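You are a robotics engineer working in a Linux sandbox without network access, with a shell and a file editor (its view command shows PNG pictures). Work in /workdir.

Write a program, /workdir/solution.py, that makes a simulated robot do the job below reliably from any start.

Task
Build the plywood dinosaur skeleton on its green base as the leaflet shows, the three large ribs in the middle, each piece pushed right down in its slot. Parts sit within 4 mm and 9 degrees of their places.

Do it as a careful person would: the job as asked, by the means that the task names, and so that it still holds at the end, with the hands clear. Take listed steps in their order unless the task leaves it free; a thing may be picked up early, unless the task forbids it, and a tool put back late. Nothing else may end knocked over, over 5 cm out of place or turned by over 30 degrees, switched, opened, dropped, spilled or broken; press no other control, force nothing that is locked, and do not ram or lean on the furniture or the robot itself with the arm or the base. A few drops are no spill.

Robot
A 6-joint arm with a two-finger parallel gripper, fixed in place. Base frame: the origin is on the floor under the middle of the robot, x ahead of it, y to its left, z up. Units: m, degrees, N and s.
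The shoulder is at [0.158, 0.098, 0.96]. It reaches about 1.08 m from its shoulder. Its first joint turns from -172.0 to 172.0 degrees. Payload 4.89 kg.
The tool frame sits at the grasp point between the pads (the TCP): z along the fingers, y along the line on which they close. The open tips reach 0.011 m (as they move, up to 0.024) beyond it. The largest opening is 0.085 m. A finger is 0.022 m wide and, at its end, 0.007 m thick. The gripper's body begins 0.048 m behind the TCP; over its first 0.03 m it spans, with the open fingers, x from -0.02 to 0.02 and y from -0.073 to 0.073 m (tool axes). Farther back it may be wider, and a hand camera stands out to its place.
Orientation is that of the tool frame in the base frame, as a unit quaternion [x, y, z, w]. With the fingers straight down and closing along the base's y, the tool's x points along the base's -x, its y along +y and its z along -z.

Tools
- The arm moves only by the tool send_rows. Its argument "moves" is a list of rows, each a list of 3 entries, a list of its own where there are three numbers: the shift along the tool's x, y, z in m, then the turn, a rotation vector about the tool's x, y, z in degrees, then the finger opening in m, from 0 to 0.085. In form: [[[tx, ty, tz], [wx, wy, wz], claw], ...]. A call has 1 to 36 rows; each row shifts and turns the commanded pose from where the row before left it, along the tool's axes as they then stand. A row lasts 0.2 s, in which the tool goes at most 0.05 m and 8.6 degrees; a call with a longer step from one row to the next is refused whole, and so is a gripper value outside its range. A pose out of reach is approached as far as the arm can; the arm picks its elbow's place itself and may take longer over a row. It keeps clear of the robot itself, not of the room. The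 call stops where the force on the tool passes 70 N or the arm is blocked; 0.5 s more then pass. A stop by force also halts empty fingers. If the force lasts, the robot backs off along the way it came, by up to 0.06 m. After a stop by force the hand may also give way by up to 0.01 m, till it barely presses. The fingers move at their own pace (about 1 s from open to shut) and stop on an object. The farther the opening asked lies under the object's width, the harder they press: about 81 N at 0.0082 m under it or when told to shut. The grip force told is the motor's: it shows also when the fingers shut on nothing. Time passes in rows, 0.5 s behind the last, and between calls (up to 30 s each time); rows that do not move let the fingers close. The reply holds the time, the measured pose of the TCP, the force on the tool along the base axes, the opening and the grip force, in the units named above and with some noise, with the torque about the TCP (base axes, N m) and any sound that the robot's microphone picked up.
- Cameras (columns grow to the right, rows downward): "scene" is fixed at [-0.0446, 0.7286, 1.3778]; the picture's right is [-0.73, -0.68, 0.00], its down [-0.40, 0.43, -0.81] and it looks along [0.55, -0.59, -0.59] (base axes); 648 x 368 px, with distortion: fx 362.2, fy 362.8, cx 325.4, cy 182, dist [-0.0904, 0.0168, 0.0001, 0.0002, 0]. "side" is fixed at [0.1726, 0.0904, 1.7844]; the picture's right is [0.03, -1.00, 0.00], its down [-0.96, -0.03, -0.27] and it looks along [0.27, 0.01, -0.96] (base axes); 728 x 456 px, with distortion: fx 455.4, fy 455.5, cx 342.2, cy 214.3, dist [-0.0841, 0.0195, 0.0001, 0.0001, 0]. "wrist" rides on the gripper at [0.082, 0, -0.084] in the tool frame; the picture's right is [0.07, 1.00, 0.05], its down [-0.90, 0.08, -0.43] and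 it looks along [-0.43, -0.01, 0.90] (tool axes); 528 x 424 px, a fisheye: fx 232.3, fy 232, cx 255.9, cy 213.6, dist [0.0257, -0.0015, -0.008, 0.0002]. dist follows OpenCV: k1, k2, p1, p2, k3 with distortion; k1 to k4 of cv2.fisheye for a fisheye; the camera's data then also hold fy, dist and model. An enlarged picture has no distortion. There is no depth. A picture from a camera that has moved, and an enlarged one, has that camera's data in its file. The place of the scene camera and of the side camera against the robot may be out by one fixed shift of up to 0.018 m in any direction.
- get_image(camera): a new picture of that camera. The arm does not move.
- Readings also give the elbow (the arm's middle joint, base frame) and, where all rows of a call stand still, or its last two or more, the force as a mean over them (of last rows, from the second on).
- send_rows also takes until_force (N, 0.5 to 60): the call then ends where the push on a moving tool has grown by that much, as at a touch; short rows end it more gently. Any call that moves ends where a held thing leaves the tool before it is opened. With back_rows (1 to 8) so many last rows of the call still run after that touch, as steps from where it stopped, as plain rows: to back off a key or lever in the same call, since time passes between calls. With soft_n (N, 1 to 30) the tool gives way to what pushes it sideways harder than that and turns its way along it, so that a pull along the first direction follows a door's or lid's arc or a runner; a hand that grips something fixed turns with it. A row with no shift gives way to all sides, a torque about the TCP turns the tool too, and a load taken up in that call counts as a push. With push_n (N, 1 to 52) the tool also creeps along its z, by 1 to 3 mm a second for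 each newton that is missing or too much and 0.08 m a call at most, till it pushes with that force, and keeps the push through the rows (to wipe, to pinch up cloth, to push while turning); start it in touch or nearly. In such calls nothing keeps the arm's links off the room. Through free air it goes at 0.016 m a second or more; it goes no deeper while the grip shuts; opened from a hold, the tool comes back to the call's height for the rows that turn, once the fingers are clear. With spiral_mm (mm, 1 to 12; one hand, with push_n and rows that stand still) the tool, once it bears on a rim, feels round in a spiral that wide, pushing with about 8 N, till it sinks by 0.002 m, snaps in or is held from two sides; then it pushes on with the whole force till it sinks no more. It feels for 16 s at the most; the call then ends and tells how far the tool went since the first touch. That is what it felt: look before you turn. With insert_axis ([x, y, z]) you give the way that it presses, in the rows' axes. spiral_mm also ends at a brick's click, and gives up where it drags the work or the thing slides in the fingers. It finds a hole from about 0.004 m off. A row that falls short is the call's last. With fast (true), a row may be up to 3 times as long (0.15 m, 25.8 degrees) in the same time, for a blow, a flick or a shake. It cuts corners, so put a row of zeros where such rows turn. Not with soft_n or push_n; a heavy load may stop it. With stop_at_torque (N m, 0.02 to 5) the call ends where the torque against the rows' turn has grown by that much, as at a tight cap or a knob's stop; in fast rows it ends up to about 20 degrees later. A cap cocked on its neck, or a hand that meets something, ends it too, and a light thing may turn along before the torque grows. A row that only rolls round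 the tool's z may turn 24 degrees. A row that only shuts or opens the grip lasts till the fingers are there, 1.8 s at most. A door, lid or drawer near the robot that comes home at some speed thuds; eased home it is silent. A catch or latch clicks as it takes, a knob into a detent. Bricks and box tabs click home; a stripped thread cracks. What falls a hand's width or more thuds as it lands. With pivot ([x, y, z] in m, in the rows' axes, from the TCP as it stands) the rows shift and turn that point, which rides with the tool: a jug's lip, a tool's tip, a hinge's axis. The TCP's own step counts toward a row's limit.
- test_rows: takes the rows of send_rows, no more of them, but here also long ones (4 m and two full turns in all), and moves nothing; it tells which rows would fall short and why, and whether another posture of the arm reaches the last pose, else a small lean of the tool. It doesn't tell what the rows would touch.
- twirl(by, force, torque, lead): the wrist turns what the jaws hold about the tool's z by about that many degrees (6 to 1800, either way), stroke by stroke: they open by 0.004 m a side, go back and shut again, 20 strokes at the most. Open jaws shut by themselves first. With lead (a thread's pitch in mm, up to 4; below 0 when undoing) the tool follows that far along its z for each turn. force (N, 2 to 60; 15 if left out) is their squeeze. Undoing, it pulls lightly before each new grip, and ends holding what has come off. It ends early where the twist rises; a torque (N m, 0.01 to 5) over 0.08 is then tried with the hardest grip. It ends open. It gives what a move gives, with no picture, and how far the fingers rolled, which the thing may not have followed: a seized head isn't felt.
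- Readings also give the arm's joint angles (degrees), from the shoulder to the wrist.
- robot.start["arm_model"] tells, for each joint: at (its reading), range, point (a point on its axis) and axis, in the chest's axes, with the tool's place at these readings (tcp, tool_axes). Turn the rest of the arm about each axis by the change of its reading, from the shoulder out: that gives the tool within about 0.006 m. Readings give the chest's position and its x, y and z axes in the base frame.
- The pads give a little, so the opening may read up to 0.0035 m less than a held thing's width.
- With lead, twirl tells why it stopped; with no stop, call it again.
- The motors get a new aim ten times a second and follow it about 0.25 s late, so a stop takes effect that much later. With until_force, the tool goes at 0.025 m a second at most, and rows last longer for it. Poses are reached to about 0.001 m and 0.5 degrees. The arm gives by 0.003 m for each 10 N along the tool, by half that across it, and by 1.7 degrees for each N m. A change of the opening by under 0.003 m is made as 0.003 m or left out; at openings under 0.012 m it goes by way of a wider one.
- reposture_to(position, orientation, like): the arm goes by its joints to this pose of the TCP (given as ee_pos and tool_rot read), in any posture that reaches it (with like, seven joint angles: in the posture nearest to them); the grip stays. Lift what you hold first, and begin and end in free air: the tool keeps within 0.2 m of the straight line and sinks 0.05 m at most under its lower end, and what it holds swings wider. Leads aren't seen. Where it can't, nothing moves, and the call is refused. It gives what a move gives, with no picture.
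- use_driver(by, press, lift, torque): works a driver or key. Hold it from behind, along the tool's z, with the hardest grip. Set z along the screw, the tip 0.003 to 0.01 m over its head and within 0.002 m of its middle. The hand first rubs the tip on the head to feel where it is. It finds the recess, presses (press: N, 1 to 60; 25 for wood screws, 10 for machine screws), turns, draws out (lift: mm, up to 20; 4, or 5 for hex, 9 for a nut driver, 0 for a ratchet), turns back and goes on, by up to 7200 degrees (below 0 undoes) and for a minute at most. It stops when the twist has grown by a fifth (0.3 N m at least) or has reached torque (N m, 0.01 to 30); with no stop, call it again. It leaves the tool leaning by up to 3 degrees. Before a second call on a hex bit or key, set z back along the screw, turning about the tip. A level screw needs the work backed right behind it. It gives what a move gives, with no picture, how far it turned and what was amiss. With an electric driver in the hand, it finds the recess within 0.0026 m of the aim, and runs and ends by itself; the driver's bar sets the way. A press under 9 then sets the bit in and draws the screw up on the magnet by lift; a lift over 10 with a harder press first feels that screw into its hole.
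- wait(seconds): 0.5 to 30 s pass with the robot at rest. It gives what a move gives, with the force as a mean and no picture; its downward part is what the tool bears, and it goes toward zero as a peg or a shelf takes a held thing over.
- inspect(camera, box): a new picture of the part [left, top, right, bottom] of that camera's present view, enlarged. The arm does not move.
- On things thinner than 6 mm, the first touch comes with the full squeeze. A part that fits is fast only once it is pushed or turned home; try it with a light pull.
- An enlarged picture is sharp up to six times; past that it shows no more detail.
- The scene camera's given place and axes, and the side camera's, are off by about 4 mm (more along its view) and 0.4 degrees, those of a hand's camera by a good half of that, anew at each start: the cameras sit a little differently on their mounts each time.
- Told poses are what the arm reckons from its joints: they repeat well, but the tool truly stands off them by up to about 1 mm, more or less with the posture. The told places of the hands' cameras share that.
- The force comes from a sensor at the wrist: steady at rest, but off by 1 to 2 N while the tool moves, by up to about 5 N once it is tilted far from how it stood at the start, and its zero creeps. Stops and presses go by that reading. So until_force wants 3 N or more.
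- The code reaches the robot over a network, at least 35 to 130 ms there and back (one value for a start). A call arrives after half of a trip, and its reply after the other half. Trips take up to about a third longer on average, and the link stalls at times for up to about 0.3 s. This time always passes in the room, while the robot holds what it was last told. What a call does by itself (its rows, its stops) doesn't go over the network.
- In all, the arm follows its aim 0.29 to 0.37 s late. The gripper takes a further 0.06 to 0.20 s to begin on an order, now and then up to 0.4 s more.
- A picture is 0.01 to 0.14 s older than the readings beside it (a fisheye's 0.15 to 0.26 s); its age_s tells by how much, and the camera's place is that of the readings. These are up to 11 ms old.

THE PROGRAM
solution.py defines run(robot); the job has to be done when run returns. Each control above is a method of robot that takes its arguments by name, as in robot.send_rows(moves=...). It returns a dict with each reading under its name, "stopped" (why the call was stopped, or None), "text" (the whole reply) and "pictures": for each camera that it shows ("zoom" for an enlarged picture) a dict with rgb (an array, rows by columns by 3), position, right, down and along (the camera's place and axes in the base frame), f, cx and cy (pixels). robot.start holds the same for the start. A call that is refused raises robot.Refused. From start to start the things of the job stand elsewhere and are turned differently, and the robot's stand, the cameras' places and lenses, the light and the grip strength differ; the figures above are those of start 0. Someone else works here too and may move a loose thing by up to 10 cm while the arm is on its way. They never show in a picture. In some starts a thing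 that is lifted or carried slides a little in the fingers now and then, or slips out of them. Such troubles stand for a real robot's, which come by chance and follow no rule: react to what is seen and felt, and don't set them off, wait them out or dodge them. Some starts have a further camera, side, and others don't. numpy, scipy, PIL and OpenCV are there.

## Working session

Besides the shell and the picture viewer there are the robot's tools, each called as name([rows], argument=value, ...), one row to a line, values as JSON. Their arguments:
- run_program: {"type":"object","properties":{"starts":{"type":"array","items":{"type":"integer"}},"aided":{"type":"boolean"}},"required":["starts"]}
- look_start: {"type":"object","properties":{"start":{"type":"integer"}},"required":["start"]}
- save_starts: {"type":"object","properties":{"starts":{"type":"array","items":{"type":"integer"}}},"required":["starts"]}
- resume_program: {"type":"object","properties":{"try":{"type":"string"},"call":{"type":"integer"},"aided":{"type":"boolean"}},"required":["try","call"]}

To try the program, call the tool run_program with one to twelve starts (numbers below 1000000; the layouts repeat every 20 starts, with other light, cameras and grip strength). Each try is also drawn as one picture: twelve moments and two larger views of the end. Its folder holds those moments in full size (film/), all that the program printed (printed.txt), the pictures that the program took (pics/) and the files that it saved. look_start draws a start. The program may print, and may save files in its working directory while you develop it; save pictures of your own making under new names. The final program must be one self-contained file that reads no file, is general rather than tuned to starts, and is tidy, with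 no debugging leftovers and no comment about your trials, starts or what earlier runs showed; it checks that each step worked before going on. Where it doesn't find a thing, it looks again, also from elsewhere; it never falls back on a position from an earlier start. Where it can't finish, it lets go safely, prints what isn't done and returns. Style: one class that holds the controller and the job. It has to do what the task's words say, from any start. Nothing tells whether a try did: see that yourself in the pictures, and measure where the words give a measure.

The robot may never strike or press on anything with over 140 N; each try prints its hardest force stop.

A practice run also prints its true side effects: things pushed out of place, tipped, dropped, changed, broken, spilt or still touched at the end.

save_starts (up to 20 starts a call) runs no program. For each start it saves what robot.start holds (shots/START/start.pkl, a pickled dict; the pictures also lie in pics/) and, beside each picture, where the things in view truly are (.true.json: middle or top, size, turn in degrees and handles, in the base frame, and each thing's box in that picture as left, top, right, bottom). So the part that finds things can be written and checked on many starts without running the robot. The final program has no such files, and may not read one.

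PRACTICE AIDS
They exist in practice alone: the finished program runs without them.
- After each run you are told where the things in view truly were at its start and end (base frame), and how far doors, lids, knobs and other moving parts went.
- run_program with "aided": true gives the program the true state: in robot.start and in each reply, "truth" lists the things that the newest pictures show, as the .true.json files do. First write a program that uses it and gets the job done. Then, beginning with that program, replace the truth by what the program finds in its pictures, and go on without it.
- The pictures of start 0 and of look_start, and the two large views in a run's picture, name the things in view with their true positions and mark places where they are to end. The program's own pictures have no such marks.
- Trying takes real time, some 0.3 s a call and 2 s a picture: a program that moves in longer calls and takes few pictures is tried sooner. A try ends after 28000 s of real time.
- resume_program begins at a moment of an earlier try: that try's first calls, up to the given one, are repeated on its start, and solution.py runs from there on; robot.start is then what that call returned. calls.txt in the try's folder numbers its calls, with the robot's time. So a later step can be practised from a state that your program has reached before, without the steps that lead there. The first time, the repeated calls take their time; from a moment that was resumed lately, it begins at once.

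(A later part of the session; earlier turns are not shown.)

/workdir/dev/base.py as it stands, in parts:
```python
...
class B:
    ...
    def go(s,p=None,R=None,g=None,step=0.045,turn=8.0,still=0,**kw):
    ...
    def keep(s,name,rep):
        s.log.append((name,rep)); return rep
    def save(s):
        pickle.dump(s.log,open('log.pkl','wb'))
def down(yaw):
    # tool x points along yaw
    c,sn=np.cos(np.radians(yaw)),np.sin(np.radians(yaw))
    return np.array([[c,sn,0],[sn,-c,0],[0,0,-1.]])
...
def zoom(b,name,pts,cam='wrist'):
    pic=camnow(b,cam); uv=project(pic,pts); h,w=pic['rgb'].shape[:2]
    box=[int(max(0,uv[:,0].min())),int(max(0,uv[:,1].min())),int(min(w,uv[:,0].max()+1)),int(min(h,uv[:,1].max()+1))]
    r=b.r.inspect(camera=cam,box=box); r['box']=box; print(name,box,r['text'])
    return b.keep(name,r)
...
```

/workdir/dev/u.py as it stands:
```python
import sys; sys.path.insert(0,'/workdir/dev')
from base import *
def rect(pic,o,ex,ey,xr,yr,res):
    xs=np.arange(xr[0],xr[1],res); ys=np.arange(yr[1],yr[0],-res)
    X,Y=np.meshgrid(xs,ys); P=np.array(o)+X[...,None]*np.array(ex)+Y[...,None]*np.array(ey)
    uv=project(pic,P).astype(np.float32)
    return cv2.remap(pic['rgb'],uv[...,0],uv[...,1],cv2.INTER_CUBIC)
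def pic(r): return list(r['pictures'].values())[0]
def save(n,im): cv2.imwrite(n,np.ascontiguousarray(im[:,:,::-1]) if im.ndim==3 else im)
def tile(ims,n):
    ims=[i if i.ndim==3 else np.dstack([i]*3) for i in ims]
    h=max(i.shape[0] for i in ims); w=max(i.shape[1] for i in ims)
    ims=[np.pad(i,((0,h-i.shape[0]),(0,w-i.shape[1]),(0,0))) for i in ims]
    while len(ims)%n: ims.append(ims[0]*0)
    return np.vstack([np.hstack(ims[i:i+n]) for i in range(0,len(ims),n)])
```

View /workdir/dev/leaf.png

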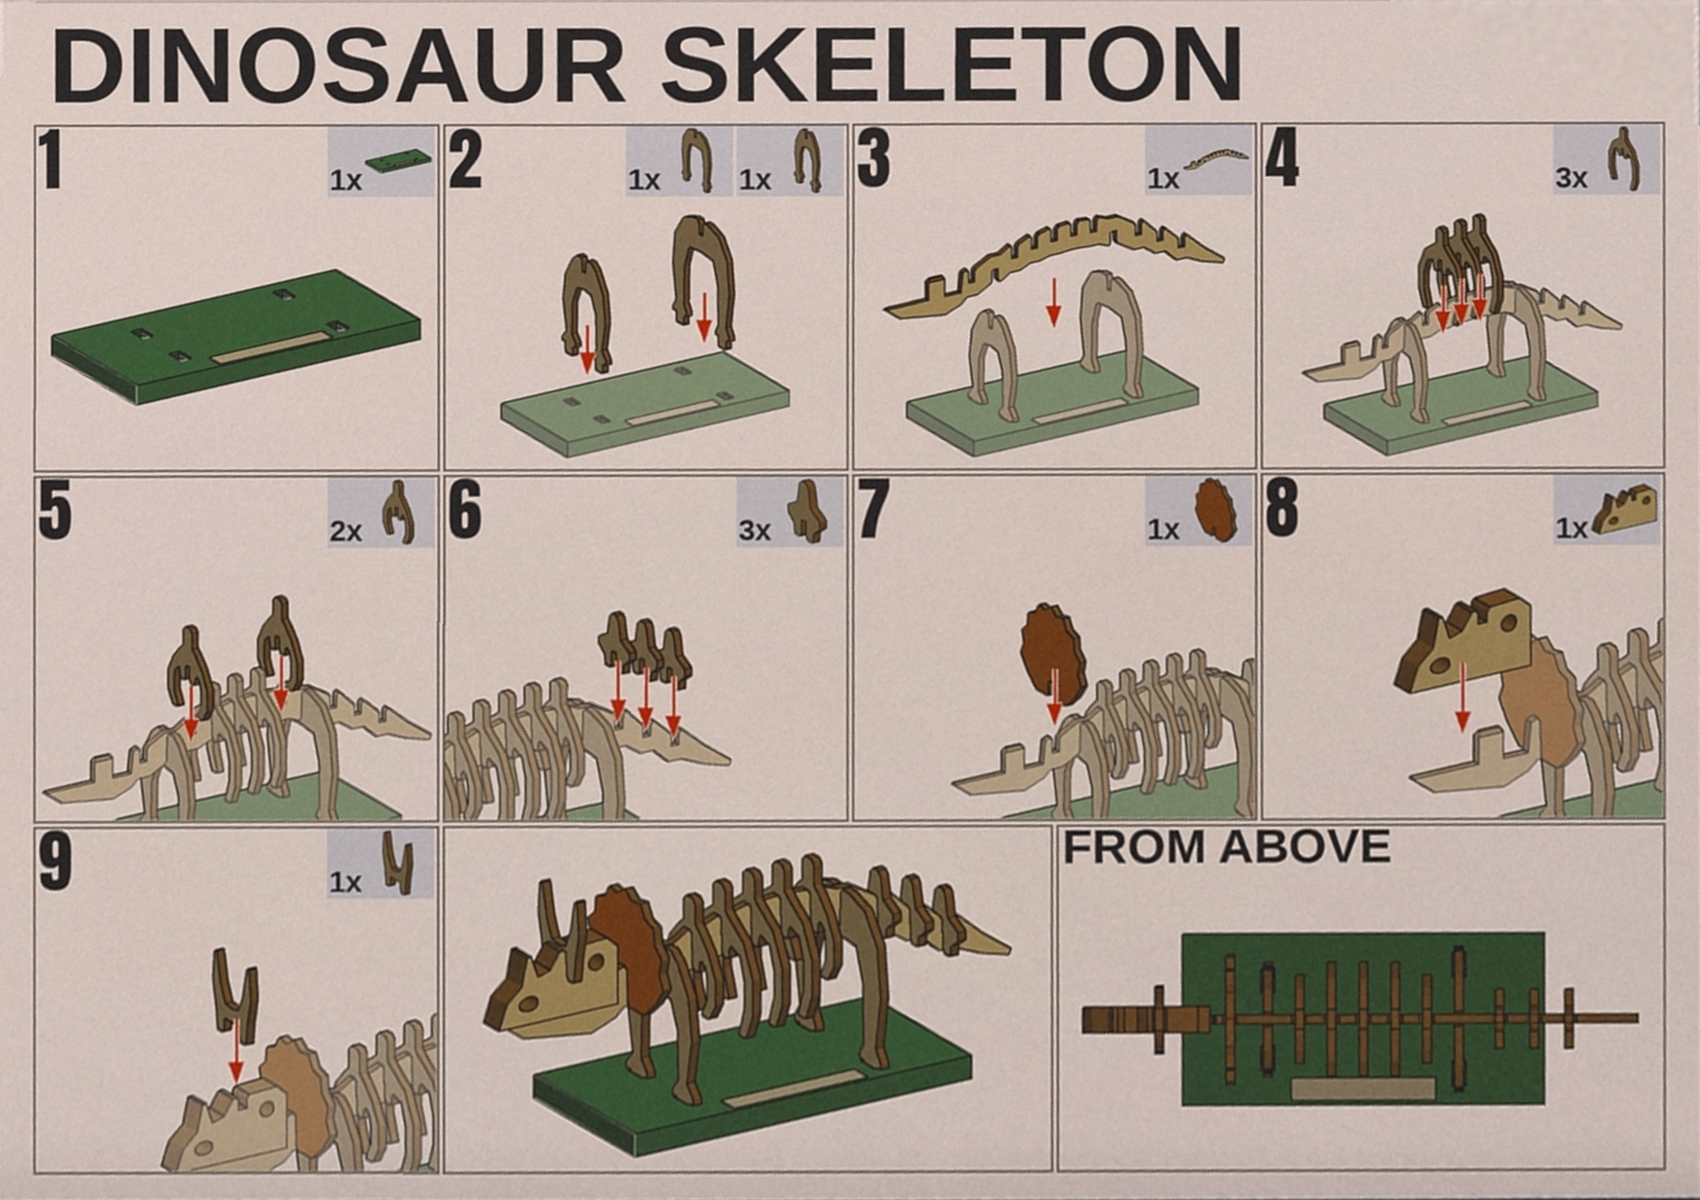

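View /workdir/dev/parts.png

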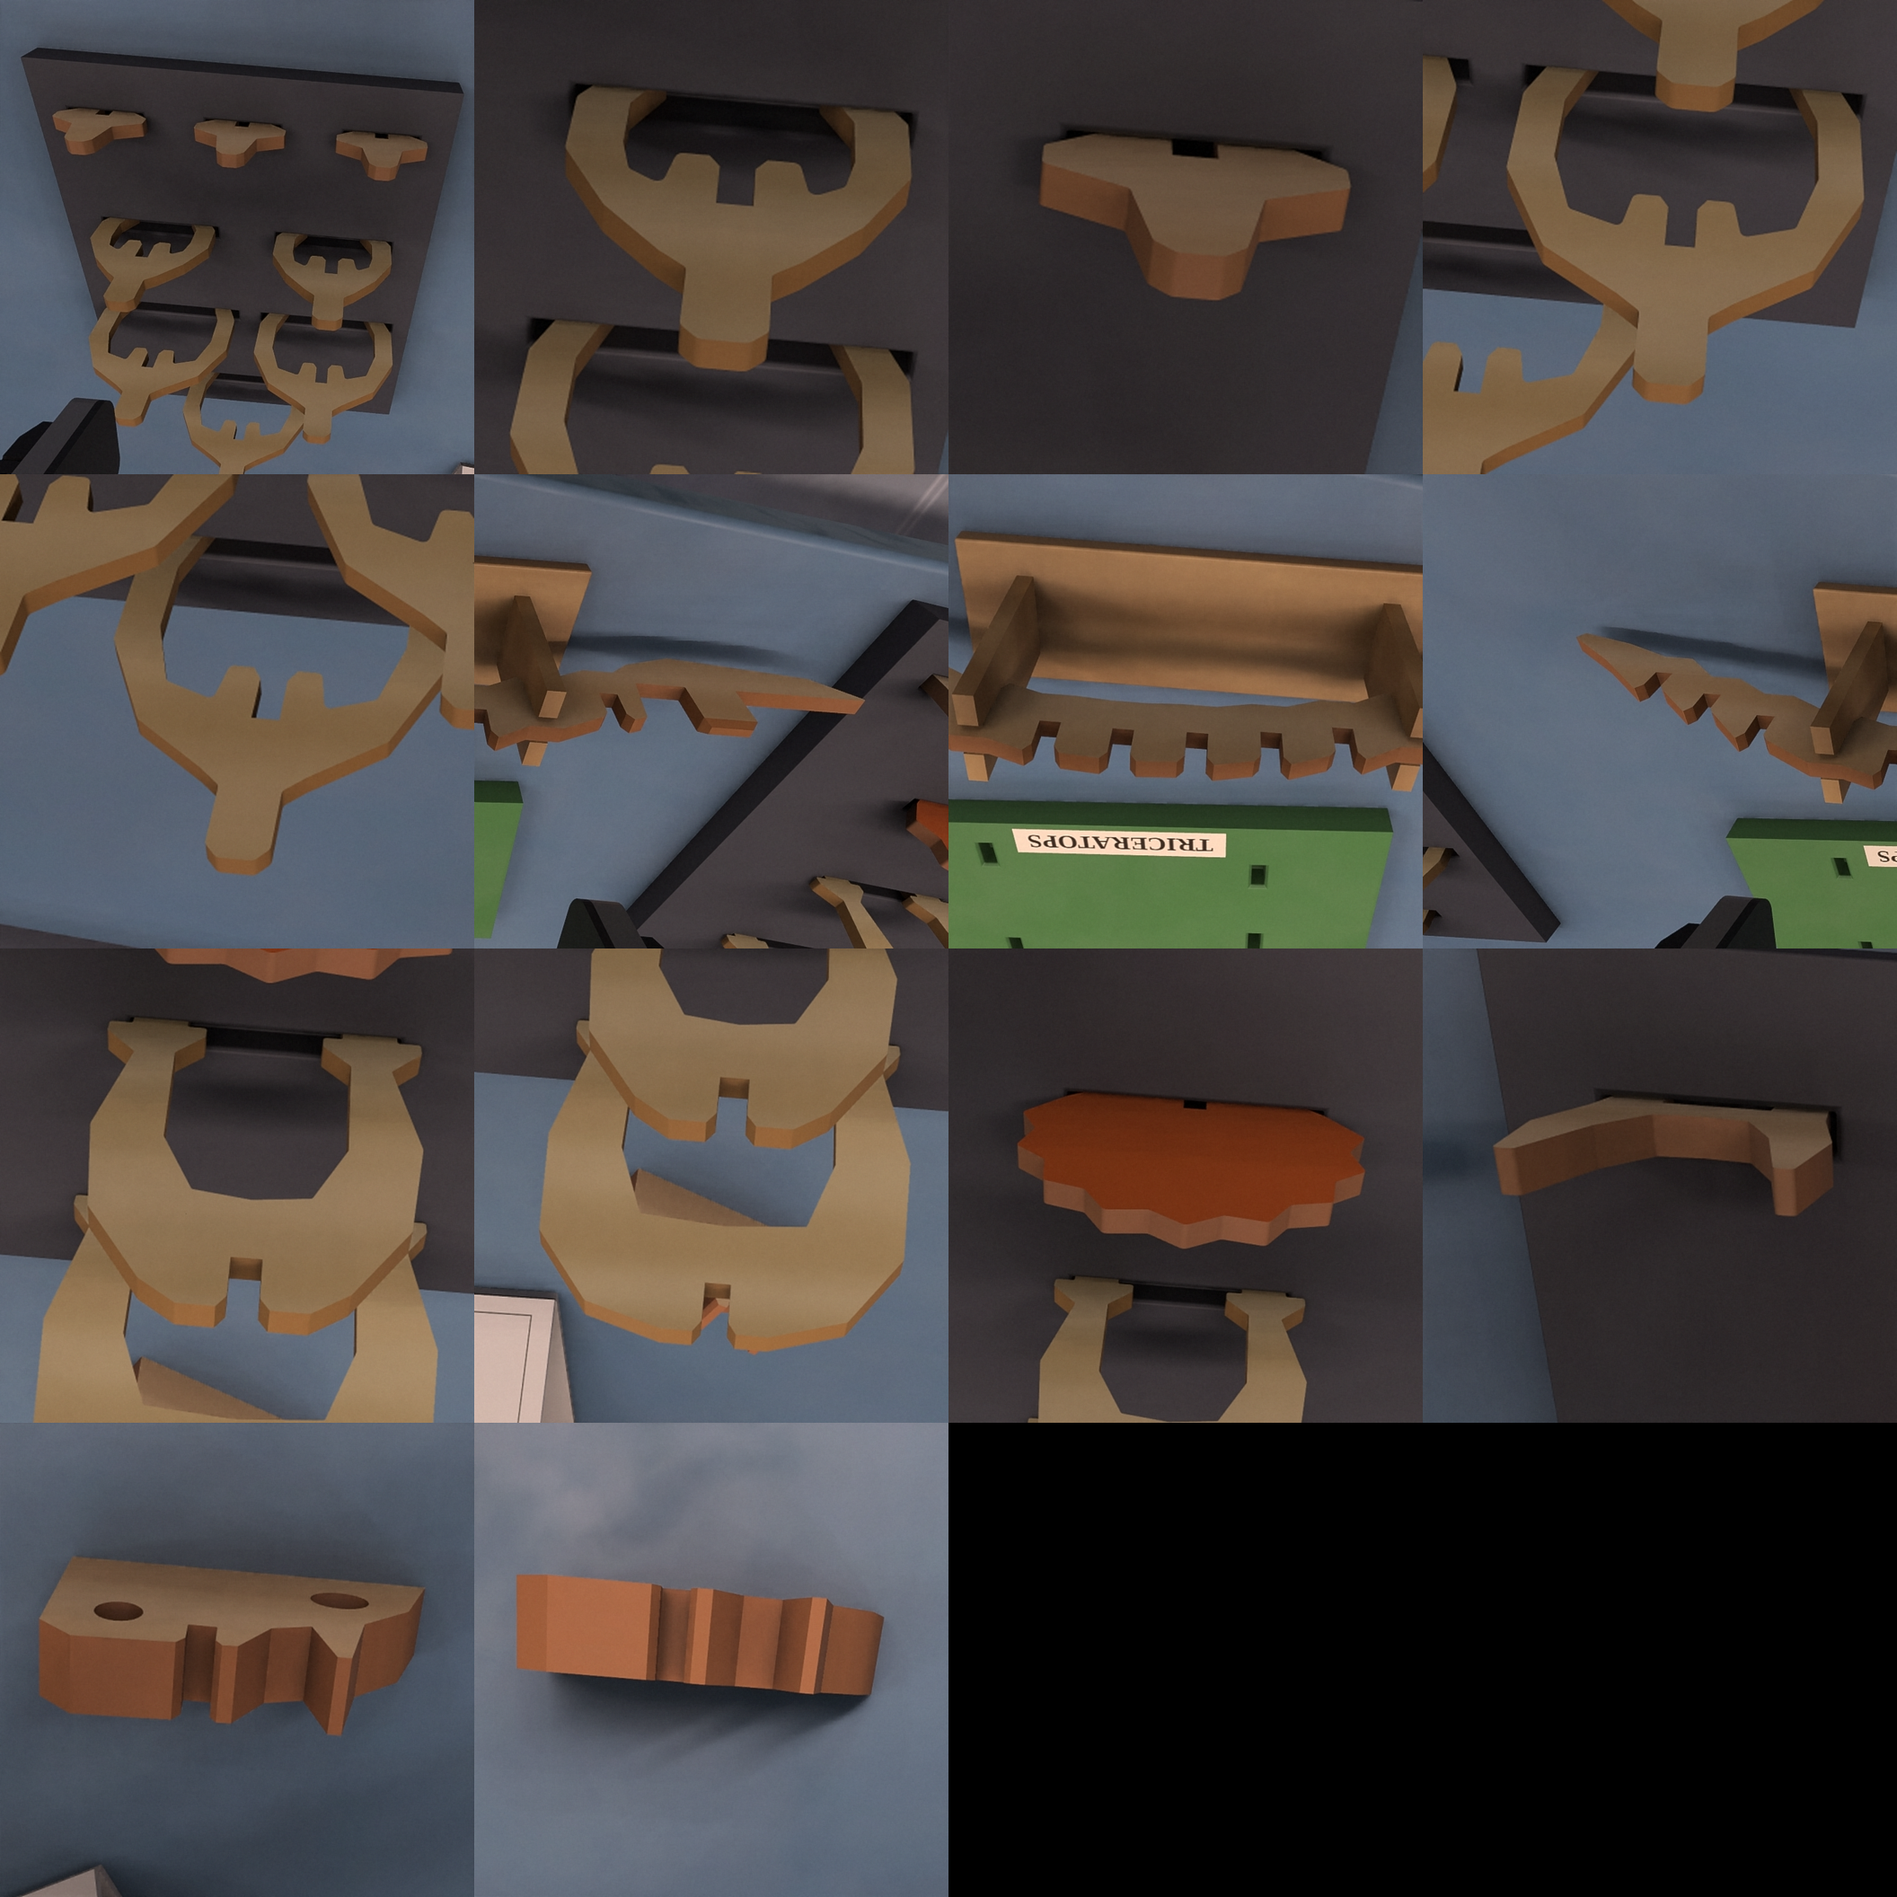

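```bash
cd /workdir; cat > dev/e3.py <<'E'
def run(robot):
    b=B(robot)
    T={}
    for t in robot.start['truth']: T.setdefault(t['name'],[]).append(t)
    show=np.array([0.22,0.445,1.15])
    def pr(tag,r): print(tag,r['time'],r['ee_pos'],r['force'],r['torque'],r['grip_width'],r['grasp_force'],r['stopped'],[l for l in r['text'].split('\n') if 'sound' in l or 'hear' in l])
    for name,depth in (('small leg frame',0.022),('large leg frame',0.022),('neck frill',0.018),('horn piece',0.040),('dinosaur skull',0.02),('dinosaur backbone',0.022),('large rib',0.015),('small rib',0.015),('tail bone',0.015)):
        t=T[name][0]; c=np.array(t['centre']); top=t['foot_top_z'][1]
        yaw=t['yaw']%180+(180 if t['yaw']%180<80 else 0)
        p=np.array([c[0],c[1],top-depth+0.024]); w=t['size'][1]
        b.go([p[0],p[1],1.0],down(yaw),g=w+0.02)
        b.go(p+[0,0,0.04]); pr('at',b.go(p,step=0.01,still=2))
        pr('shut',b.go(g=max(0,w-0.009)))
        pr('lift',b.go(p+[0,0,0.03],step=0.005))
        b.go([p[0],p[1],1.05])
        r=b.keep(name+' w',robot.get_image(camera='wrist'))
        print([x for x in r['truth'] if x['name']==name][0])
        R=down(133)@Rot.from_euler('x',25,degrees=True).as_matrix()
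        if R[0,2]>0: R=down(133)@Rot.from_euler('x',-25,degrees=True).as_matrix()
        pr('show',b.go(show,R,still=3))
        h=t['size'][2]; L=t['size'][0]/2+0.015
        def box(x0,x1,z0,z1): return [b.p+b.R@np.array([x,0,z]) for x in(x0,x1) for z in (z0,z1)]
        z0=0.024-depth
        zoom(b,name,box(-L,L,z0-0.02,z0+h+0.02),'scene')
        if 'back' in name:
            for u in (-0.12,0,0.12): zoom(b,name+str(u),box(u-0.08,u+0.08,z0-0.01,z0+h+0.015),'scene')
        if 'skull' in name:
            R2=down(133)@Rot.from_rotvec(Rot.from_matrix(down(133).T@R).as_rotvec()/25*85).as_matrix()
            pr('under',b.go(show+[0.03,-0.03,0.05],R2,still=3))
            zoom(b,name+' under',box(-L,L,z0-0.02,z0+h+0.04),'scene')
        if 'tail' in name:
            R2=R@Rot.from_euler('z',-90,degrees=True).as_matrix()
            b.go(show+[0,0,-0.05],R2,still=3)
            zoom(b,'gripper',[b.p+b.R@np.array([0,y,z]) for y in(-.07,.07) for z in (-0.08,0.07)],'scene')
            b.go(show+[0,0,-0.1],R,still=3)
            zoom(b,'gripper2',box(-0.05,0.14,-0.17,0.07),'scene')
        b.go([p[0],p[1],1.05],down(yaw)); b.go(p+[0,0,0.03])
        pr('put',b.go(p,step=0.005,until_force=10))
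        pr('open',b.go(g=w+0.02))
        b.go([p[0],p[1],1.0])
    b.save()
E
cat dev/base.py dev/e3.py > solution.py
```

```text
(no output)
```

run_program(starts=[0], aided=true)

```text
start 0: the program ran to its end; ended at 224 s after 135 calls; force stops 0; side effects: dn rib0 was dropped, not set down; picture: runs/005_start0/film.png
truly, at the start (base frame, m): small leg frame middle [0.291, 0.475, 0.796], turned 118.0 degrees; large leg frame middle [0.341, 0.502, 0.801], turned 118.0 degrees; large rib middle [0.677, -0.018, 0.79], turned 130.0 degrees; large rib middle [0.736, -0.089, 0.79], turned 130.0 degrees; large rib middle [0.751, -0.017, 0.79], turned 130.0 degrees; small rib middle [0.633, -0.055, 0.78], turned 130.0 degrees; small rib middle [0.692, -0.125, 0.78], turned 130.0 degrees; tail bone middle [0.578, -0.078, 0.764], turned 130.0 degrees; tail bone middle [0.618, -0.127, 0.764], turned 130.0 degrees; tail bone middle [0.659, -0.175, 0.764], turned 130.0 degrees; neck frill middle [0.24, 0.448, 0.782], turned 118.0 degrees; horn piece middle [0.218, 0.368, 0.771], turned 118.0 degrees; dinosaur skull middle [0.437, 0.553, 0.76], turned -90.0 degrees; dinosaur backbone middle [0.359, 0.172, 0.786], turned -53.0 degrees; rib holder middle [0.684, -0.072, 0.745], turned -50.0 degrees
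truly, at the end (base frame, m): small leg frame middle [0.291, 0.475, 0.796], turned 118.0 degrees; large leg frame middle [0.339, 0.5, 0.801], turned 118.0 degrees; large rib middle [0.492, 0.107, 0.749], turned 136.0 degrees; large rib middle [0.736, -0.089, 0.79], turned 130.0 degrees; large rib middle [0.751, -0.017, 0.79], turned 130.0 degrees; small rib middle [0.633, -0.054, 0.78], turned 130.0 degrees; small rib middle [0.692, -0.125, 0.78], turned 130.0 degrees; tail bone middle [0.578, -0.079, 0.764], turned 130.0 degrees; tail bone middle [0.618, -0.127, 0.764], turned 130.0 degrees; tail bone middle [0.659, -0.175, 0.764], turned 130.0 degrees; neck frill middle [0.24, 0.448, 0.782], turned 118.0 degrees; horn piece middle [0.218, 0.368, 0.771], turned 118.0 degrees; dinosaur skull middle [0.437, 0.553, 0.76], turned -90.0 degrees; dinosaur backbone middle [0.359, 0.172, 0.786], turned -53.0 degrees; rib holder middle [0.684, -0.072, 0.745], turned -50.0 degrees; backbone holder middle [0.358, 0.173, 0.777], turned -53.0 degrees
.0 None []
shut 147.4 [0.6771, -0.0179, 0.8469] [-0.3, 0.0, 0.6] [0.0, -0.05, 0.02] 0.0055 78.9 None []
lift 149.5 [0.6763, -0.0176, 0.8765] [-0.7, -0.1, 0.3] [0.02, -0.09, -0.01] 0.0055 78.4 None []
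{'name': 'large rib', 'centre': [0.676, -0.018, 0.995], 'size': [0.076, 0.006, 0.093], 'yaw': 130.0, 'tilt': 0, 'foot_top_z': [0.949, 1.042]}
show 155.4 [0.2197, 0.4452, 1.1528] [-0.5, -0.2, -0.4] [-0.01, -0.05, -0.01] 0.0055 78.8 None []
large rib [320, 120, 365, 242] 3.05 times; it has an f, cx and cy of its own
STOP stopped in row 13: the held thing left the tool; the commanded pose is now the measured one
put 162.7 [0.6768, -0.0185, 0.8454] [0.0, -0.1, 0.7] [0.01, -0.01, 0.02] 0.0 64.0 None []
open 164.0 [0.6768, -0.0185, 0.8454] [-0.3, -0.1, 0.5] [0.01, -0.05, 0.03] 0.0261 0.1 None []
at 170.0 [0.6328, -0.0548, 0.8261] [-0.5, 0.3, 0.7] [-0.04, -0.08, 0.02] 0.0261 0.0 None []
shut 171.8 [0.6328, -0.0548, 0.8261] [-0.7, 0.1, 0.6] [-0.01, -0.1, 0.02] 0.0055 79.2 None []
lift 173.8 [0.633, -0.0552, 0.8566] [-0.8, 0.3, -0.1] [-0.03, -0.09, 0.0] 0.0055 79.1 None []
{'name': 'small rib', 'centre': [0.632, -0.054, 1.004], 'size': [0.059, 0.006, 0.074], 'yaw': 130.0, 'tilt': 1, 'foot_top_z': [0.967, 1.041]}
show 180.0 [0.219, 0.4449, 1.1506] [-0.5, 0.1, 0.2] [-0.03, -0.07, 0.0] 0.0055 79.0 None []
small rib [320, 123, 359, 228] 3.54 times; it has an f, cx and cy of its own
put 187.8 [0.6326, -0.0548, 0.8262] [-0.5, -0.2, 0.9] [0.02, -0.07, 0.01] 0.0055 78.6 None []
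open 189.1 [0.6326, -0.0548, 0.8262] [-0.3, 0.0, 0.8] [0.01, -0.05, 0.02] 0.0261 0.1 None []
at 195.3 [0.5774, -0.0774, 0.7937] [-0.1, 0.2, 1.1] [-0.03, -0.01, 0.02] 0.0261 0.0 None []
shut 197.0 [0.5775, -0.0775, 0.7937] [-0.1, -0.2, 0.8] [0.03, -0.01, 0.02] 0.0055 78.5 None []
lift 199.1 [0.5777, -0.0779, 0.8241] [-0.1, 0.2, -0.1] [-0.03, 0.0, 0.01] 0.0055 78.5 None []
{'name': 'tail bone', 'centre': [0.578, -0.079, 1.021], 'size': [0.04, 0.006, 0.042], 'yaw': 130.0, 'tilt': 0, 'foot_top_z': [1.0, 1.042]}
show 205.5 [0.2198, 0.4454, 1.1506] [-1.1, 0.1, 0.3] [-0.03, -0.16, 0.03] 0.0055 78.4 None []
tail bone [320, 126, 349, 205] 4.71 times; it has an f, cx and cy of its own
gripper [292, 106, 349, 253] 2.53 times; it has an f, cx and cy of its own
gripper2 [239, 89, 350, 324] 1.56 times; it has an f, cx and cy of its own
put 221.0 [0.5779, -0.078, 0.7938] [-0.4, 0.3, 0.3] [-0.05, -0.05, 0.03] 0.0055 78.7 None []
open 222.3 [0.5779, -0.078, 0.7938] [0.0, 0.4, 0.3] [-0.06, 0.01, 0.03] 0.0261 0.0 None []
```

```bash
cd /workdir; cut -c1-170 runs/005_start0/printed.txt | grep -v times | head -48
```

```text
at 9.6 [0.2906, 0.4753, 0.8513] [-0.4, 0.0, 0.2] [0.01, -0.05, 0.02] 0.0264 0.0 None []
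shut 11.3 [0.2906, 0.4753, 0.8513] [-0.1, 0.4, 0.2] [-0.04, -0.01, 0.03] 0.0055 79.2 None []
lift 13.4 [0.2905, 0.4753, 0.8813] [-0.4, 0.0, -0.8] [0.01, -0.05, -0.01] 0.0055 79.3 None []
{'name': 'small leg frame', 'centre': [0.291, 0.475, 0.996], 'size': [0.076, 0.006, 0.104], 'yaw': 118.0, 'tilt': 0, 'foot_top_z': [0.944, 1.049]}
show 17.1 [0.2198, 0.4456, 1.1515] [-0.2, 0.1, -0.6] [-0.04, 0.01, -0.01] 0.0055 79.8 None []
put 22.3 [0.2909, 0.4752, 0.8514] [-0.4, 0.1, 0.5] [0.0, -0.04, 0.03] 0.0055 79.4 None []
open 23.6 [0.2908, 0.4752, 0.8514] [-0.3, 0.2, 0.0] [-0.01, -0.03, 0.03] 0.0261 0.1 None []
at 29.7 [0.3406, 0.5025, 0.8615] [-0.3, -0.1, 0.1] [0.02, -0.04, 0.02] 0.0261 0.1 None []
shut 31.4 [0.3406, 0.5025, 0.8615] [-0.2, -0.2, 0.2] [0.03, -0.03, 0.02] 0.0055 79.3 None []
lift 33.5 [0.3405, 0.5024, 0.8914] [-0.3, -0.2, -0.4] [0.03, -0.04, 0.01] 0.0055 78.7 None []
{'name': 'large leg frame', 'centre': [0.341, 0.502, 0.991], 'size': [0.097, 0.006, 0.115], 'yaw': 118.0, 'tilt': 0, 'foot_top_z': [0.934, 1.048]}
show 37.2 [0.2198, 0.4449, 1.1514] [-0.3, 0.5, -0.1] [-0.08, -0.02, 0.01] 0.0055 79.3 None []
put 42.5 [0.341, 0.502, 0.8613] [-0.3, 0.2, 0.8] [-0.02, -0.04, 0.02] 0.0055 79.3 None []
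open 43.7 [0.3409, 0.502, 0.8613] [0.1, 0.0, 0.8] [0.0, 0.02, 0.02] 0.0261 0.0 None []
at 50.1 [0.2396, 0.4477, 0.8273] [0.1, 0.4, 0.9] [-0.06, 0.03, 0.02] 0.0261 0.0 None []
shut 51.8 [0.2397, 0.4477, 0.8273] [-0.1, 0.3, 0.9] [-0.03, 0.0, 0.01] 0.0055 79.0 None []
lift 53.9 [0.2394, 0.4477, 0.8578] [-0.2, 0.1, -0.1] [0.0, -0.02, 0.0] 0.0055 79.1 None []
{'name': 'neck frill', 'centre': [0.24, 0.447, 1.006], 'size': [0.087, 0.006, 0.076], 'yaw': 118.0, 'tilt': 0, 'foot_top_z': [0.968, 1.044]}
show 57.9 [0.2196, 0.4446, 1.1521] [-0.1, 0.0, -0.4] [-0.01, 0.03, -0.02] 0.0055 79.3 None []
put 63.3 [0.2394, 0.4485, 0.8274] [0.2, 0.0, 0.1] [0.07, -0.06, 0.02] 0.0055 79.3 None []
open 64.6 [0.2394, 0.4485, 0.8275] [-0.3, -0.3, 0.4] [0.06, -0.04, 0.01] 0.0261 0.0 None []
at 71.0 [0.2175, 0.3681, 0.7836] [-0.4, 0.0, 0.8] [0.02, -0.05, 0.01] 0.0261 0.0 None []
shut 72.6 [0.2175, 0.3681, 0.7836] [-0.4, -0.2, 1.1] [0.05, -0.06, 0.02] 0.0055 79.0 None []
lift 74.7 [0.2173, 0.3682, 0.8134] [-0.3, 0.1, -0.5] [-0.01, -0.02, -0.01] 0.0055 79.3 None []
{'name': 'horn piece', 'centre': [0.218, 0.368, 1.038], 'size': [0.046, 0.006, 0.054], 'yaw': 118.0, 'tilt': 0, 'foot_top_z': [1.011, 1.066]}
show 78.9 [0.2196, 0.4445, 1.1519] [-1.0, -0.4, -0.2] [0.02, -0.11, 0.0] 0.0055 79.4 None []
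put 84.5 [0.2174, 0.3682, 0.7836] [-0.2, 0.1, 0.7] [0.0, -0.03, 0.02] 0.0055 79.4 None []
open 85.8 [0.2174, 0.3683, 0.7835] [-0.4, 0.2, 0.6] [-0.02, -0.05, 0.02] 0.0261 0.1 None []
at 93.3 [0.4367, 0.553, 0.7892] [-0.2, 0.0, 0.9] [0.01, -0.03, 0.02] 0.038 0.0 None []
shut 95.0 [0.4367, 0.553, 0.7893] [-0.2, -0.2, 0.8] [0.05, -0.04, 0.03] 0.0177 53.2 None []
lift 97.2 [0.4365, 0.5525, 0.8188] [-0.3, -0.3, -0.5] [0.04, -0.04, 0.01] 0.0177 53.4 None []
{'name': 'dinosaur skull', 'centre': [0.437, 0.553, 1.023], 'size': [0.084, 0.018, 0.045], 'yaw': -90.0, 'tilt': 0, 'foot_top_z': [1.0, 1.046]}
show 101.9 [0.2198, 0.4446, 1.1515] [-0.5, 0.6, -0.3] [-0.07, -0.04, 0.03] 0.0177 52.8 None []
under 105.0 [0.2499, 0.4155, 1.2019] [-3.0, 0.4, -2.7] [-0.34, 0.23, 0.22] 0.0177 53.4 None []
put 112.3 [0.4364, 0.553, 0.7924] [-1.2, -0.4, 7.6] [-0.31, 0.06, 0.0] 0.0177 54.2 None []
open 114.1 [0.4363, 0.5528, 0.7924] [-0.3, 0.0, 0.4] [0.0, -0.04, 0.02] 0.0377 0.1 None []
at 121.7 [0.3584, 0.1721, 0.8277] [-0.7, 0.1, 0.4] [0.0, -0.1, 0.02] 0.0255 0.0 None []
shut 123.4 [0.3584, 0.1722, 0.8277] [-0.4, 0.2, 0.3] [-0.02, -0.06, 0.02] 0.0055 79.9 None []
lift 125.5 [0.3584, 0.1725, 0.8575] [-0.4, -0.5, -0.6] [0.08, -0.05, 0.0] 0.0055 79.2 None []
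{'name': 'dinosaur backbone', 'centre': [0.358, 0.172, 1.011], 'size': [0.361, 0.006, 0.075], 'yaw': -53.0, 'tilt': 0, 'foot_top_z': [0.973, 1.048]}
show 130.2 [0.22, 0.4455, 1.152] [-0.6, -0.6, 0.0] [0.08, -0.08, -0.03] 0.0055 79.8 None []
put 136.8 [0.3582, 0.172, 0.8276] [-0.2, 0.2, 1.3] [-0.06, -0.04, 0.02] 0.0055 79.5 None []
open 138.1 [0.3583, 0.172, 0.8276] [-0.2, 0.4, 0.9] [-0.05, -0.03, 0.02] 0.0261 0.2 None []
at 145.7 [0.6771, -0.0179, 0.8469] [-0.5, 0.0, 0.8] [0.01, -0.06, 0.02] 0.0261 0.0 None []
shut 147.4 [0.6771, -0.0179, 0.8469] [-0.3, 0.0, 0.6] [0.0, -0.05, 0.02] 0.0055 78.9 None []
lift 149.5 [0.6763, -0.0176, 0.8765] [-0.7, -0.1, 0.3] [0.02, -0.09, -0.01] 0.0055 78.4 None []
{'name': 'large rib', 'centre': [0.676, -0.018, 0.995], 'size': [0.076, 0.006, 0.093], 'yaw': 130.0, 'tilt': 0, 'foot_top_z': [0.949, 1.042]}
show 155.4 [0.2197, 0.4452, 1.1528] [-0.5, -0.2, -0.4] [-0.01, -0.05, -0.01] 0.0055 78.8 None []
```

```bash
cd /workdir/dev; cat > v2.py <<'E'
from u import *
L=pickle.load(open('/workdir/runs/005_start0/log.pkl','rb'))
ims=[pic(r)['rgb'] for n,r in L if not n.endswith(' w')]
print([(n,pic(r)['rgb'].shape) for n,r in L])
save('a.png',cv2.resize(tile(ims,3),None,fx=0.75,fy=0.75,interpolation=cv2.INTER_AREA))
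save('b.png',tile([pic(r)['rgb'][120:,140:380] for n,r in L if n.endswith(' w')],5))
E
python3 v2.py
```

```text
[('small leg frame w', (424, 528, 3)), ('small leg frame', (372, 648, 3)), ('large leg frame w', (424, 528, 3)), ('large leg frame', (372, 648, 3)), ('neck frill w', (424, 528, 3)), ('neck frill', (372, 648, 3)), ('horn piece w', (424, 528, 3)), ('horn piece', (372, 648, 3)), ('dinosaur skull w', (424, 528, 3)), ('dinosaur skull', (372, 648, 3)), ('dinosaur skull under', (372, 648, 3)), ('dinosaur backbone w', (424, 528, 3)), ('dinosaur backbone', (372, 648, 3)), ('dinosaur backbone-0.12', (372, 648, 3)), ('dinosaur backbone0', (372, 648, 3)), ('dinosaur backbone0.12', (372, 648, 3)), ('large rib w', (424, 528, 3)), ('large rib', (372, 648, 3)), ('small rib w', (424, 528, 3)), ('small rib', (372, 648, 3)), ('tail bone w', (424, 528, 3)), ('tail bone', (372, 648, 3)), ('gripper', (372, 648, 3)), ('gripper2', (372, 648, 3))]
```

View /workdir/dev/a.png

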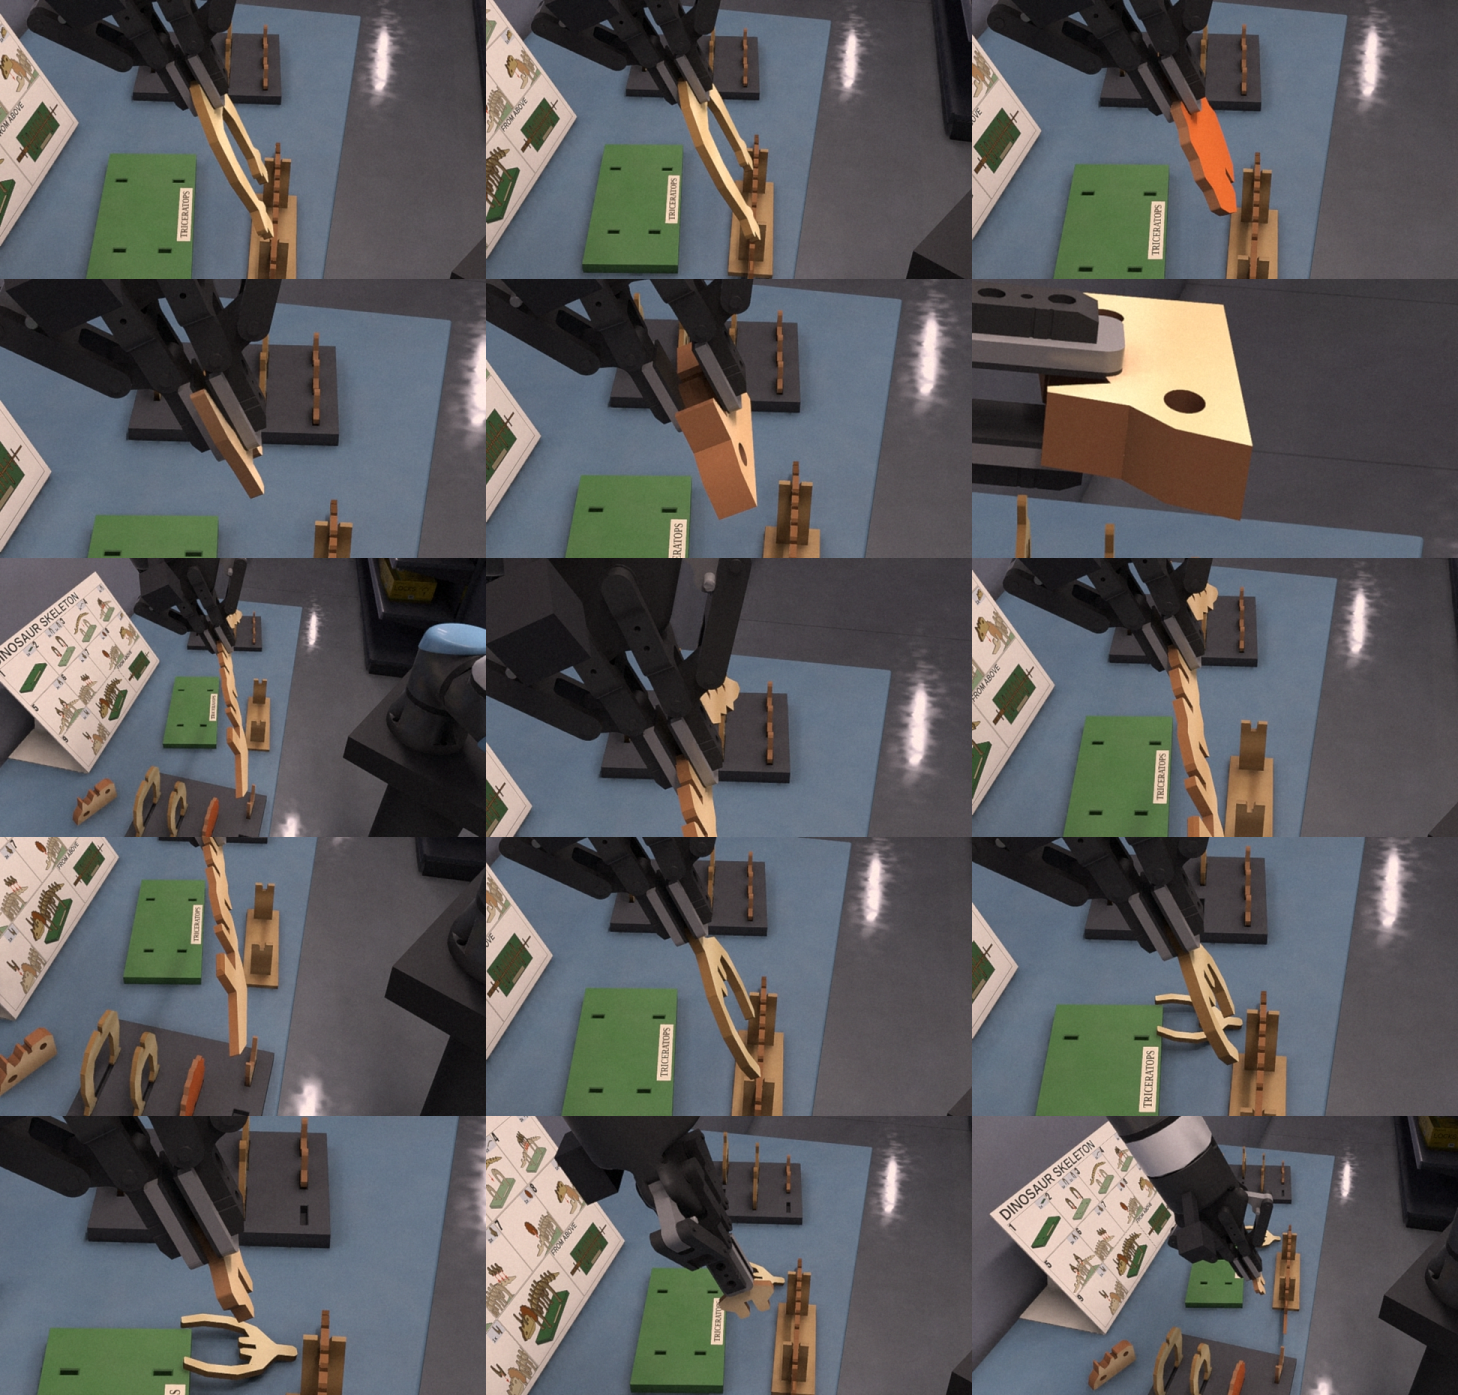

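View /workdir/dev/b.png

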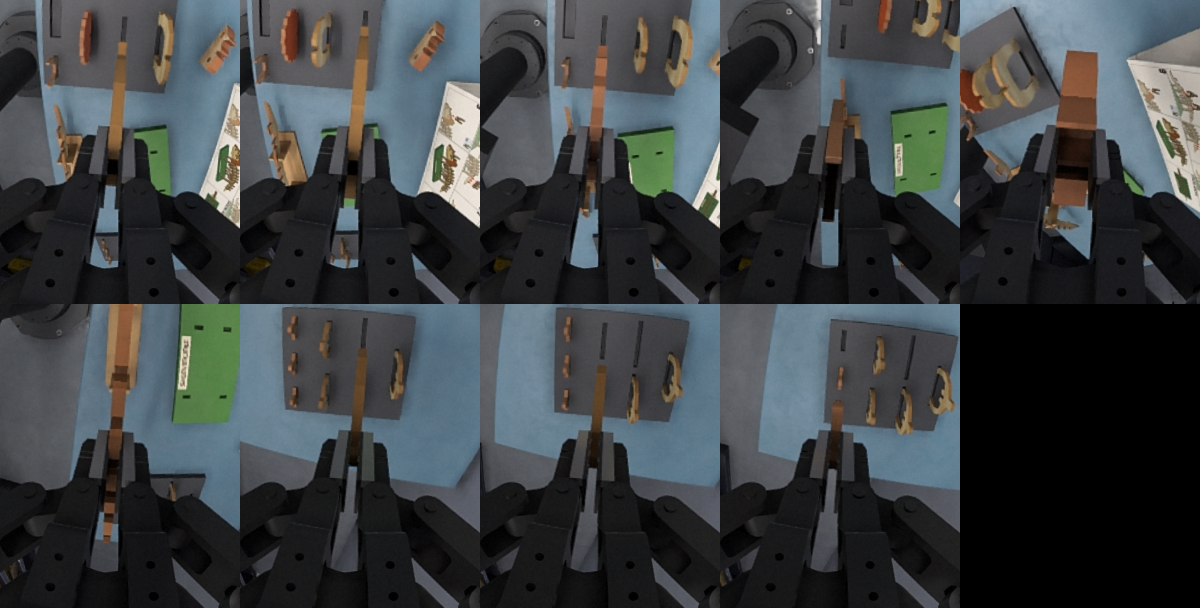

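```bash
cd /workdir; python3 - <<'E'
s=open('dev/e3.py').read()
s=s.replace('down(133)','down(223)').replace("'x',25","'x',35").replace("'x',-25","'x',-35").replace('/25*85','/35*100')
s=s.replace("show=np.array([0.22,0.445,1.15])","show=np.array([0.20,0.465,1.16])")
s=s.replace("b.go(show+[0,0,-0.05],R2,still=3)","b.go(show+[0,0,-0.05],R2,still=3)\n            zoom(b,'tips',[b.p+b.R@np.array([0,y,z]) for y in(-.04,.04) for z in (-0.03,0.05)],'scene')")
s=s.replace("b.go(show+[0.03,-0.03,0.05],R2","b.go(show+[0.0,0.0,-0.04],R2")
open('dev/e3.py','w').write(s)
E
cat dev/base.py dev/e3.py > solution.py
```

```text
(no output)
```

run_program(starts=[0], aided=true)

```text
start 0: the program ran to its end; ended at 243 s after 136 calls; force stops 1, the hardest at 70 N; side effects: dn horns on the floor; picture: runs/006_start0/film.png
truly, at the start (base frame, m): small leg frame middle [0.291, 0.475, 0.796], turned 118.0 degrees; large leg frame middle [0.341, 0.502, 0.801], turned 118.0 degrees; large rib middle [0.677, -0.018, 0.79], turned 130.0 degrees; large rib middle [0.736, -0.089, 0.79], turned 130.0 degrees; large rib middle [0.751, -0.017, 0.79], turned 130.0 degrees; small rib middle [0.633, -0.055, 0.78], turned 130.0 degrees; small rib middle [0.692, -0.125, 0.78], turned 130.0 degrees; tail bone middle [0.578, -0.078, 0.764], turned 130.0 degrees; tail bone middle [0.618, -0.127, 0.764], turned 130.0 degrees; tail bone middle [0.659, -0.175, 0.764], turned 130.0 degrees; neck frill middle [0.24, 0.448, 0.782], turned 118.0 degrees; horn piece middle [0.218, 0.368, 0.771], turned 118.0 degrees; dinosaur skull middle [0.437, 0.553, 0.76], turned -90.0 degrees; dinosaur backbone middle [0.359, 0.172, 0.786], turned -53.0 degrees; rib holder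 middle [0.684, -0.072, 0.745], turned -50.0 degrees
truly, at the end (base frame, m): small leg frame middle [0.291, 0.475, 0.796], turned 118.0 degrees; large leg frame middle [0.341, 0.502, 0.801], turned 118.0 degrees; large rib middle [0.661, -0.046, 0.79], turned 134.0 degrees; large rib middle [0.724, -0.111, 0.79], turned 134.0 degrees; large rib middle [0.733, -0.038, 0.79], turned 134.0 degrees; small rib middle [0.622, -0.087, 0.78], turned 134.0 degrees; small rib middle [0.682, -0.151, 0.78], turned 134.0 degrees; tail bone middle [0.565, -0.113, 0.764], turned 134.0 degrees; tail bone middle [0.609, -0.158, 0.764], turned 134.0 degrees; tail bone middle [0.654, -0.203, 0.764], turned 134.0 degrees; neck frill middle [0.24, 0.447, 0.782], turned 118.0 degrees; horn piece middle [0.099, 0.41, 0.001], turned -39.0 degrees; dinosaur skull middle [0.437, 0.553, 0.76], turned -90.0 degrees; dinosaur backbone middle [0.359, 0.172, 0.786], turned -53.0 degrees; rib holder middle [0.672, -0.099, 0.745], turned -46.0 degrees; backbone holder middle [0.358, 0.173, 0.777], turned -53.0 degrees
 [0.6778, -0.0173, 0.8444] [1.3, 1.0, 1.6] [-0.03, 0.07, 0.04] 0.0261 0.1 None []
shut 166.1 [0.6778, -0.0173, 0.8444] [0.0, -0.1, 0.7] [0.0, 0.03, 0.03] 0.0 64.4 None []
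lift 168.2 [0.6782, -0.0175, 0.8738] [-0.1, -0.4, 0.2] [0.05, 0.0, 0.01] 0.0 65.4 None []
{'name': 'large rib', 'centre': [0.664, -0.041, 0.79], 'size': [0.076, 0.006, 0.093], 'yaw': 133.0, 'tilt': 4, 'foot_top_z': [0.743, 0.836]}
show 174.3 [0.2005, 0.4642, 1.1596] [0.3, -1.2, -0.2] [0.1, 0.09, 0.0] 0.0 65.0 None []
large rib [279, 142, 372, 257] 3.23 times; it has an f, cx and cy of its own
put 182.1 [0.6782, -0.0181, 0.8432] [0.0, 0.0, 0.6] [0.02, 0.0, 0.02] 0.0 64.7 None []
open 183.4 [0.6782, -0.0181, 0.8433] [-0.6, -0.5, 0.4] [0.07, -0.07, 0.01] 0.0261 0.0 None []
at 189.4 [0.6376, -0.0541, 0.8515] [-9.2, 5.5, 58.8] [0.78, -1.24, 0.21] 0.0264 4.1 None []
shut 190.8 [0.6381, -0.0551, 0.851] [-5.0, 4.6, 58.8] [0.26, -0.69, 0.01] 0.0 57.0 None []
lift 192.9 [0.6345, -0.0554, 0.8546] [-0.2, 0.1, 0.2] [-0.02, -0.02, 0.02] 0.0 57.0 None []
{'name': 'small rib', 'centre': [0.616, -0.084, 0.78], 'size': [0.059, 0.006, 0.074], 'yaw': 134.0, 'tilt': 0, 'foot_top_z': [0.743, 0.817]}
show 199.2 [0.2009, 0.4642, 1.1591] [-0.1, -1.5, -0.1] [0.13, 0.04, -0.04] 0.0 56.7 None []
small rib [287, 142, 365, 241] 3.75 times; it has an f, cx and cy of its own
put 207.2 [0.6343, -0.0553, 0.825] [-0.6, 0.1, 0.8] [0.0, -0.08, 0.02] 0.0 57.2 None []
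open 208.5 [0.6343, -0.0553, 0.8251] [-0.4, -0.1, 0.4] [0.02, -0.05, 0.02] 0.0261 0.1 None []
at 214.7 [0.5789, -0.0781, 0.7933] [-0.8, 0.6, 1.1] [0.01, -0.06, 0.04] 0.0261 0.1 None []
shut 216.0 [0.5789, -0.0781, 0.7933] [0.1, 0.1, 0.3] [-0.01, 0.01, 0.03] 0.0 64.7 None []
lift 218.1 [0.5791, -0.0783, 0.8232] [-0.3, 0.2, -0.5] [-0.02, -0.05, 0.0] 0.0 64.4 None []
{'name': 'tail bone', 'centre': [0.565, -0.113, 0.764], 'size': [0.04, 0.006, 0.042], 'yaw': 134.0, 'tilt': 0, 'foot_top_z': [0.743, 0.785]}
show 224.4 [0.1996, 0.4642, 1.1594] [0.2, -1.4, -0.4] [0.13, 0.07, -0.01] 0.0 64.5 None []
tail bone [295, 142, 356, 213] 5.24 times; it has an f, cx and cy of its own
tips [293, 162, 358, 227] 5.73 times; it has an f, cx and cy of its own
gripper [269, 121, 383, 243] 3.04 times; it has an f, cx and cy of its own
gripper2 [287, 87, 431, 270] 2.01 times; it has an f, cx and cy of its own
put 240.0 [0.5796, -0.0782, 0.793] [-0.3, -0.2, 0.7] [0.02, -0.05, 0.02] 0.0 64.5 None []
open 241.5 [0.5794, -0.0781, 0.7932] [-0.3, 0.8, 1.2] [0.0, 0.04, 0.04] 0.0261 0.0 None []
```

```bash
cd /workdir/dev; cat > v2.py <<'E'
from u import *
L=pickle.load(open('/workdir/runs/006_start0/log.pkl','rb'))
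ims=[pic(r)['rgb'] for n,r in L if not n.endswith(' w')]
save('a.png',cv2.resize(tile(ims,4),None,fx=0.62,fy=0.62,interpolation=cv2.INTER_AREA))
E
python3 v2.py
```

```text
(no output)
```

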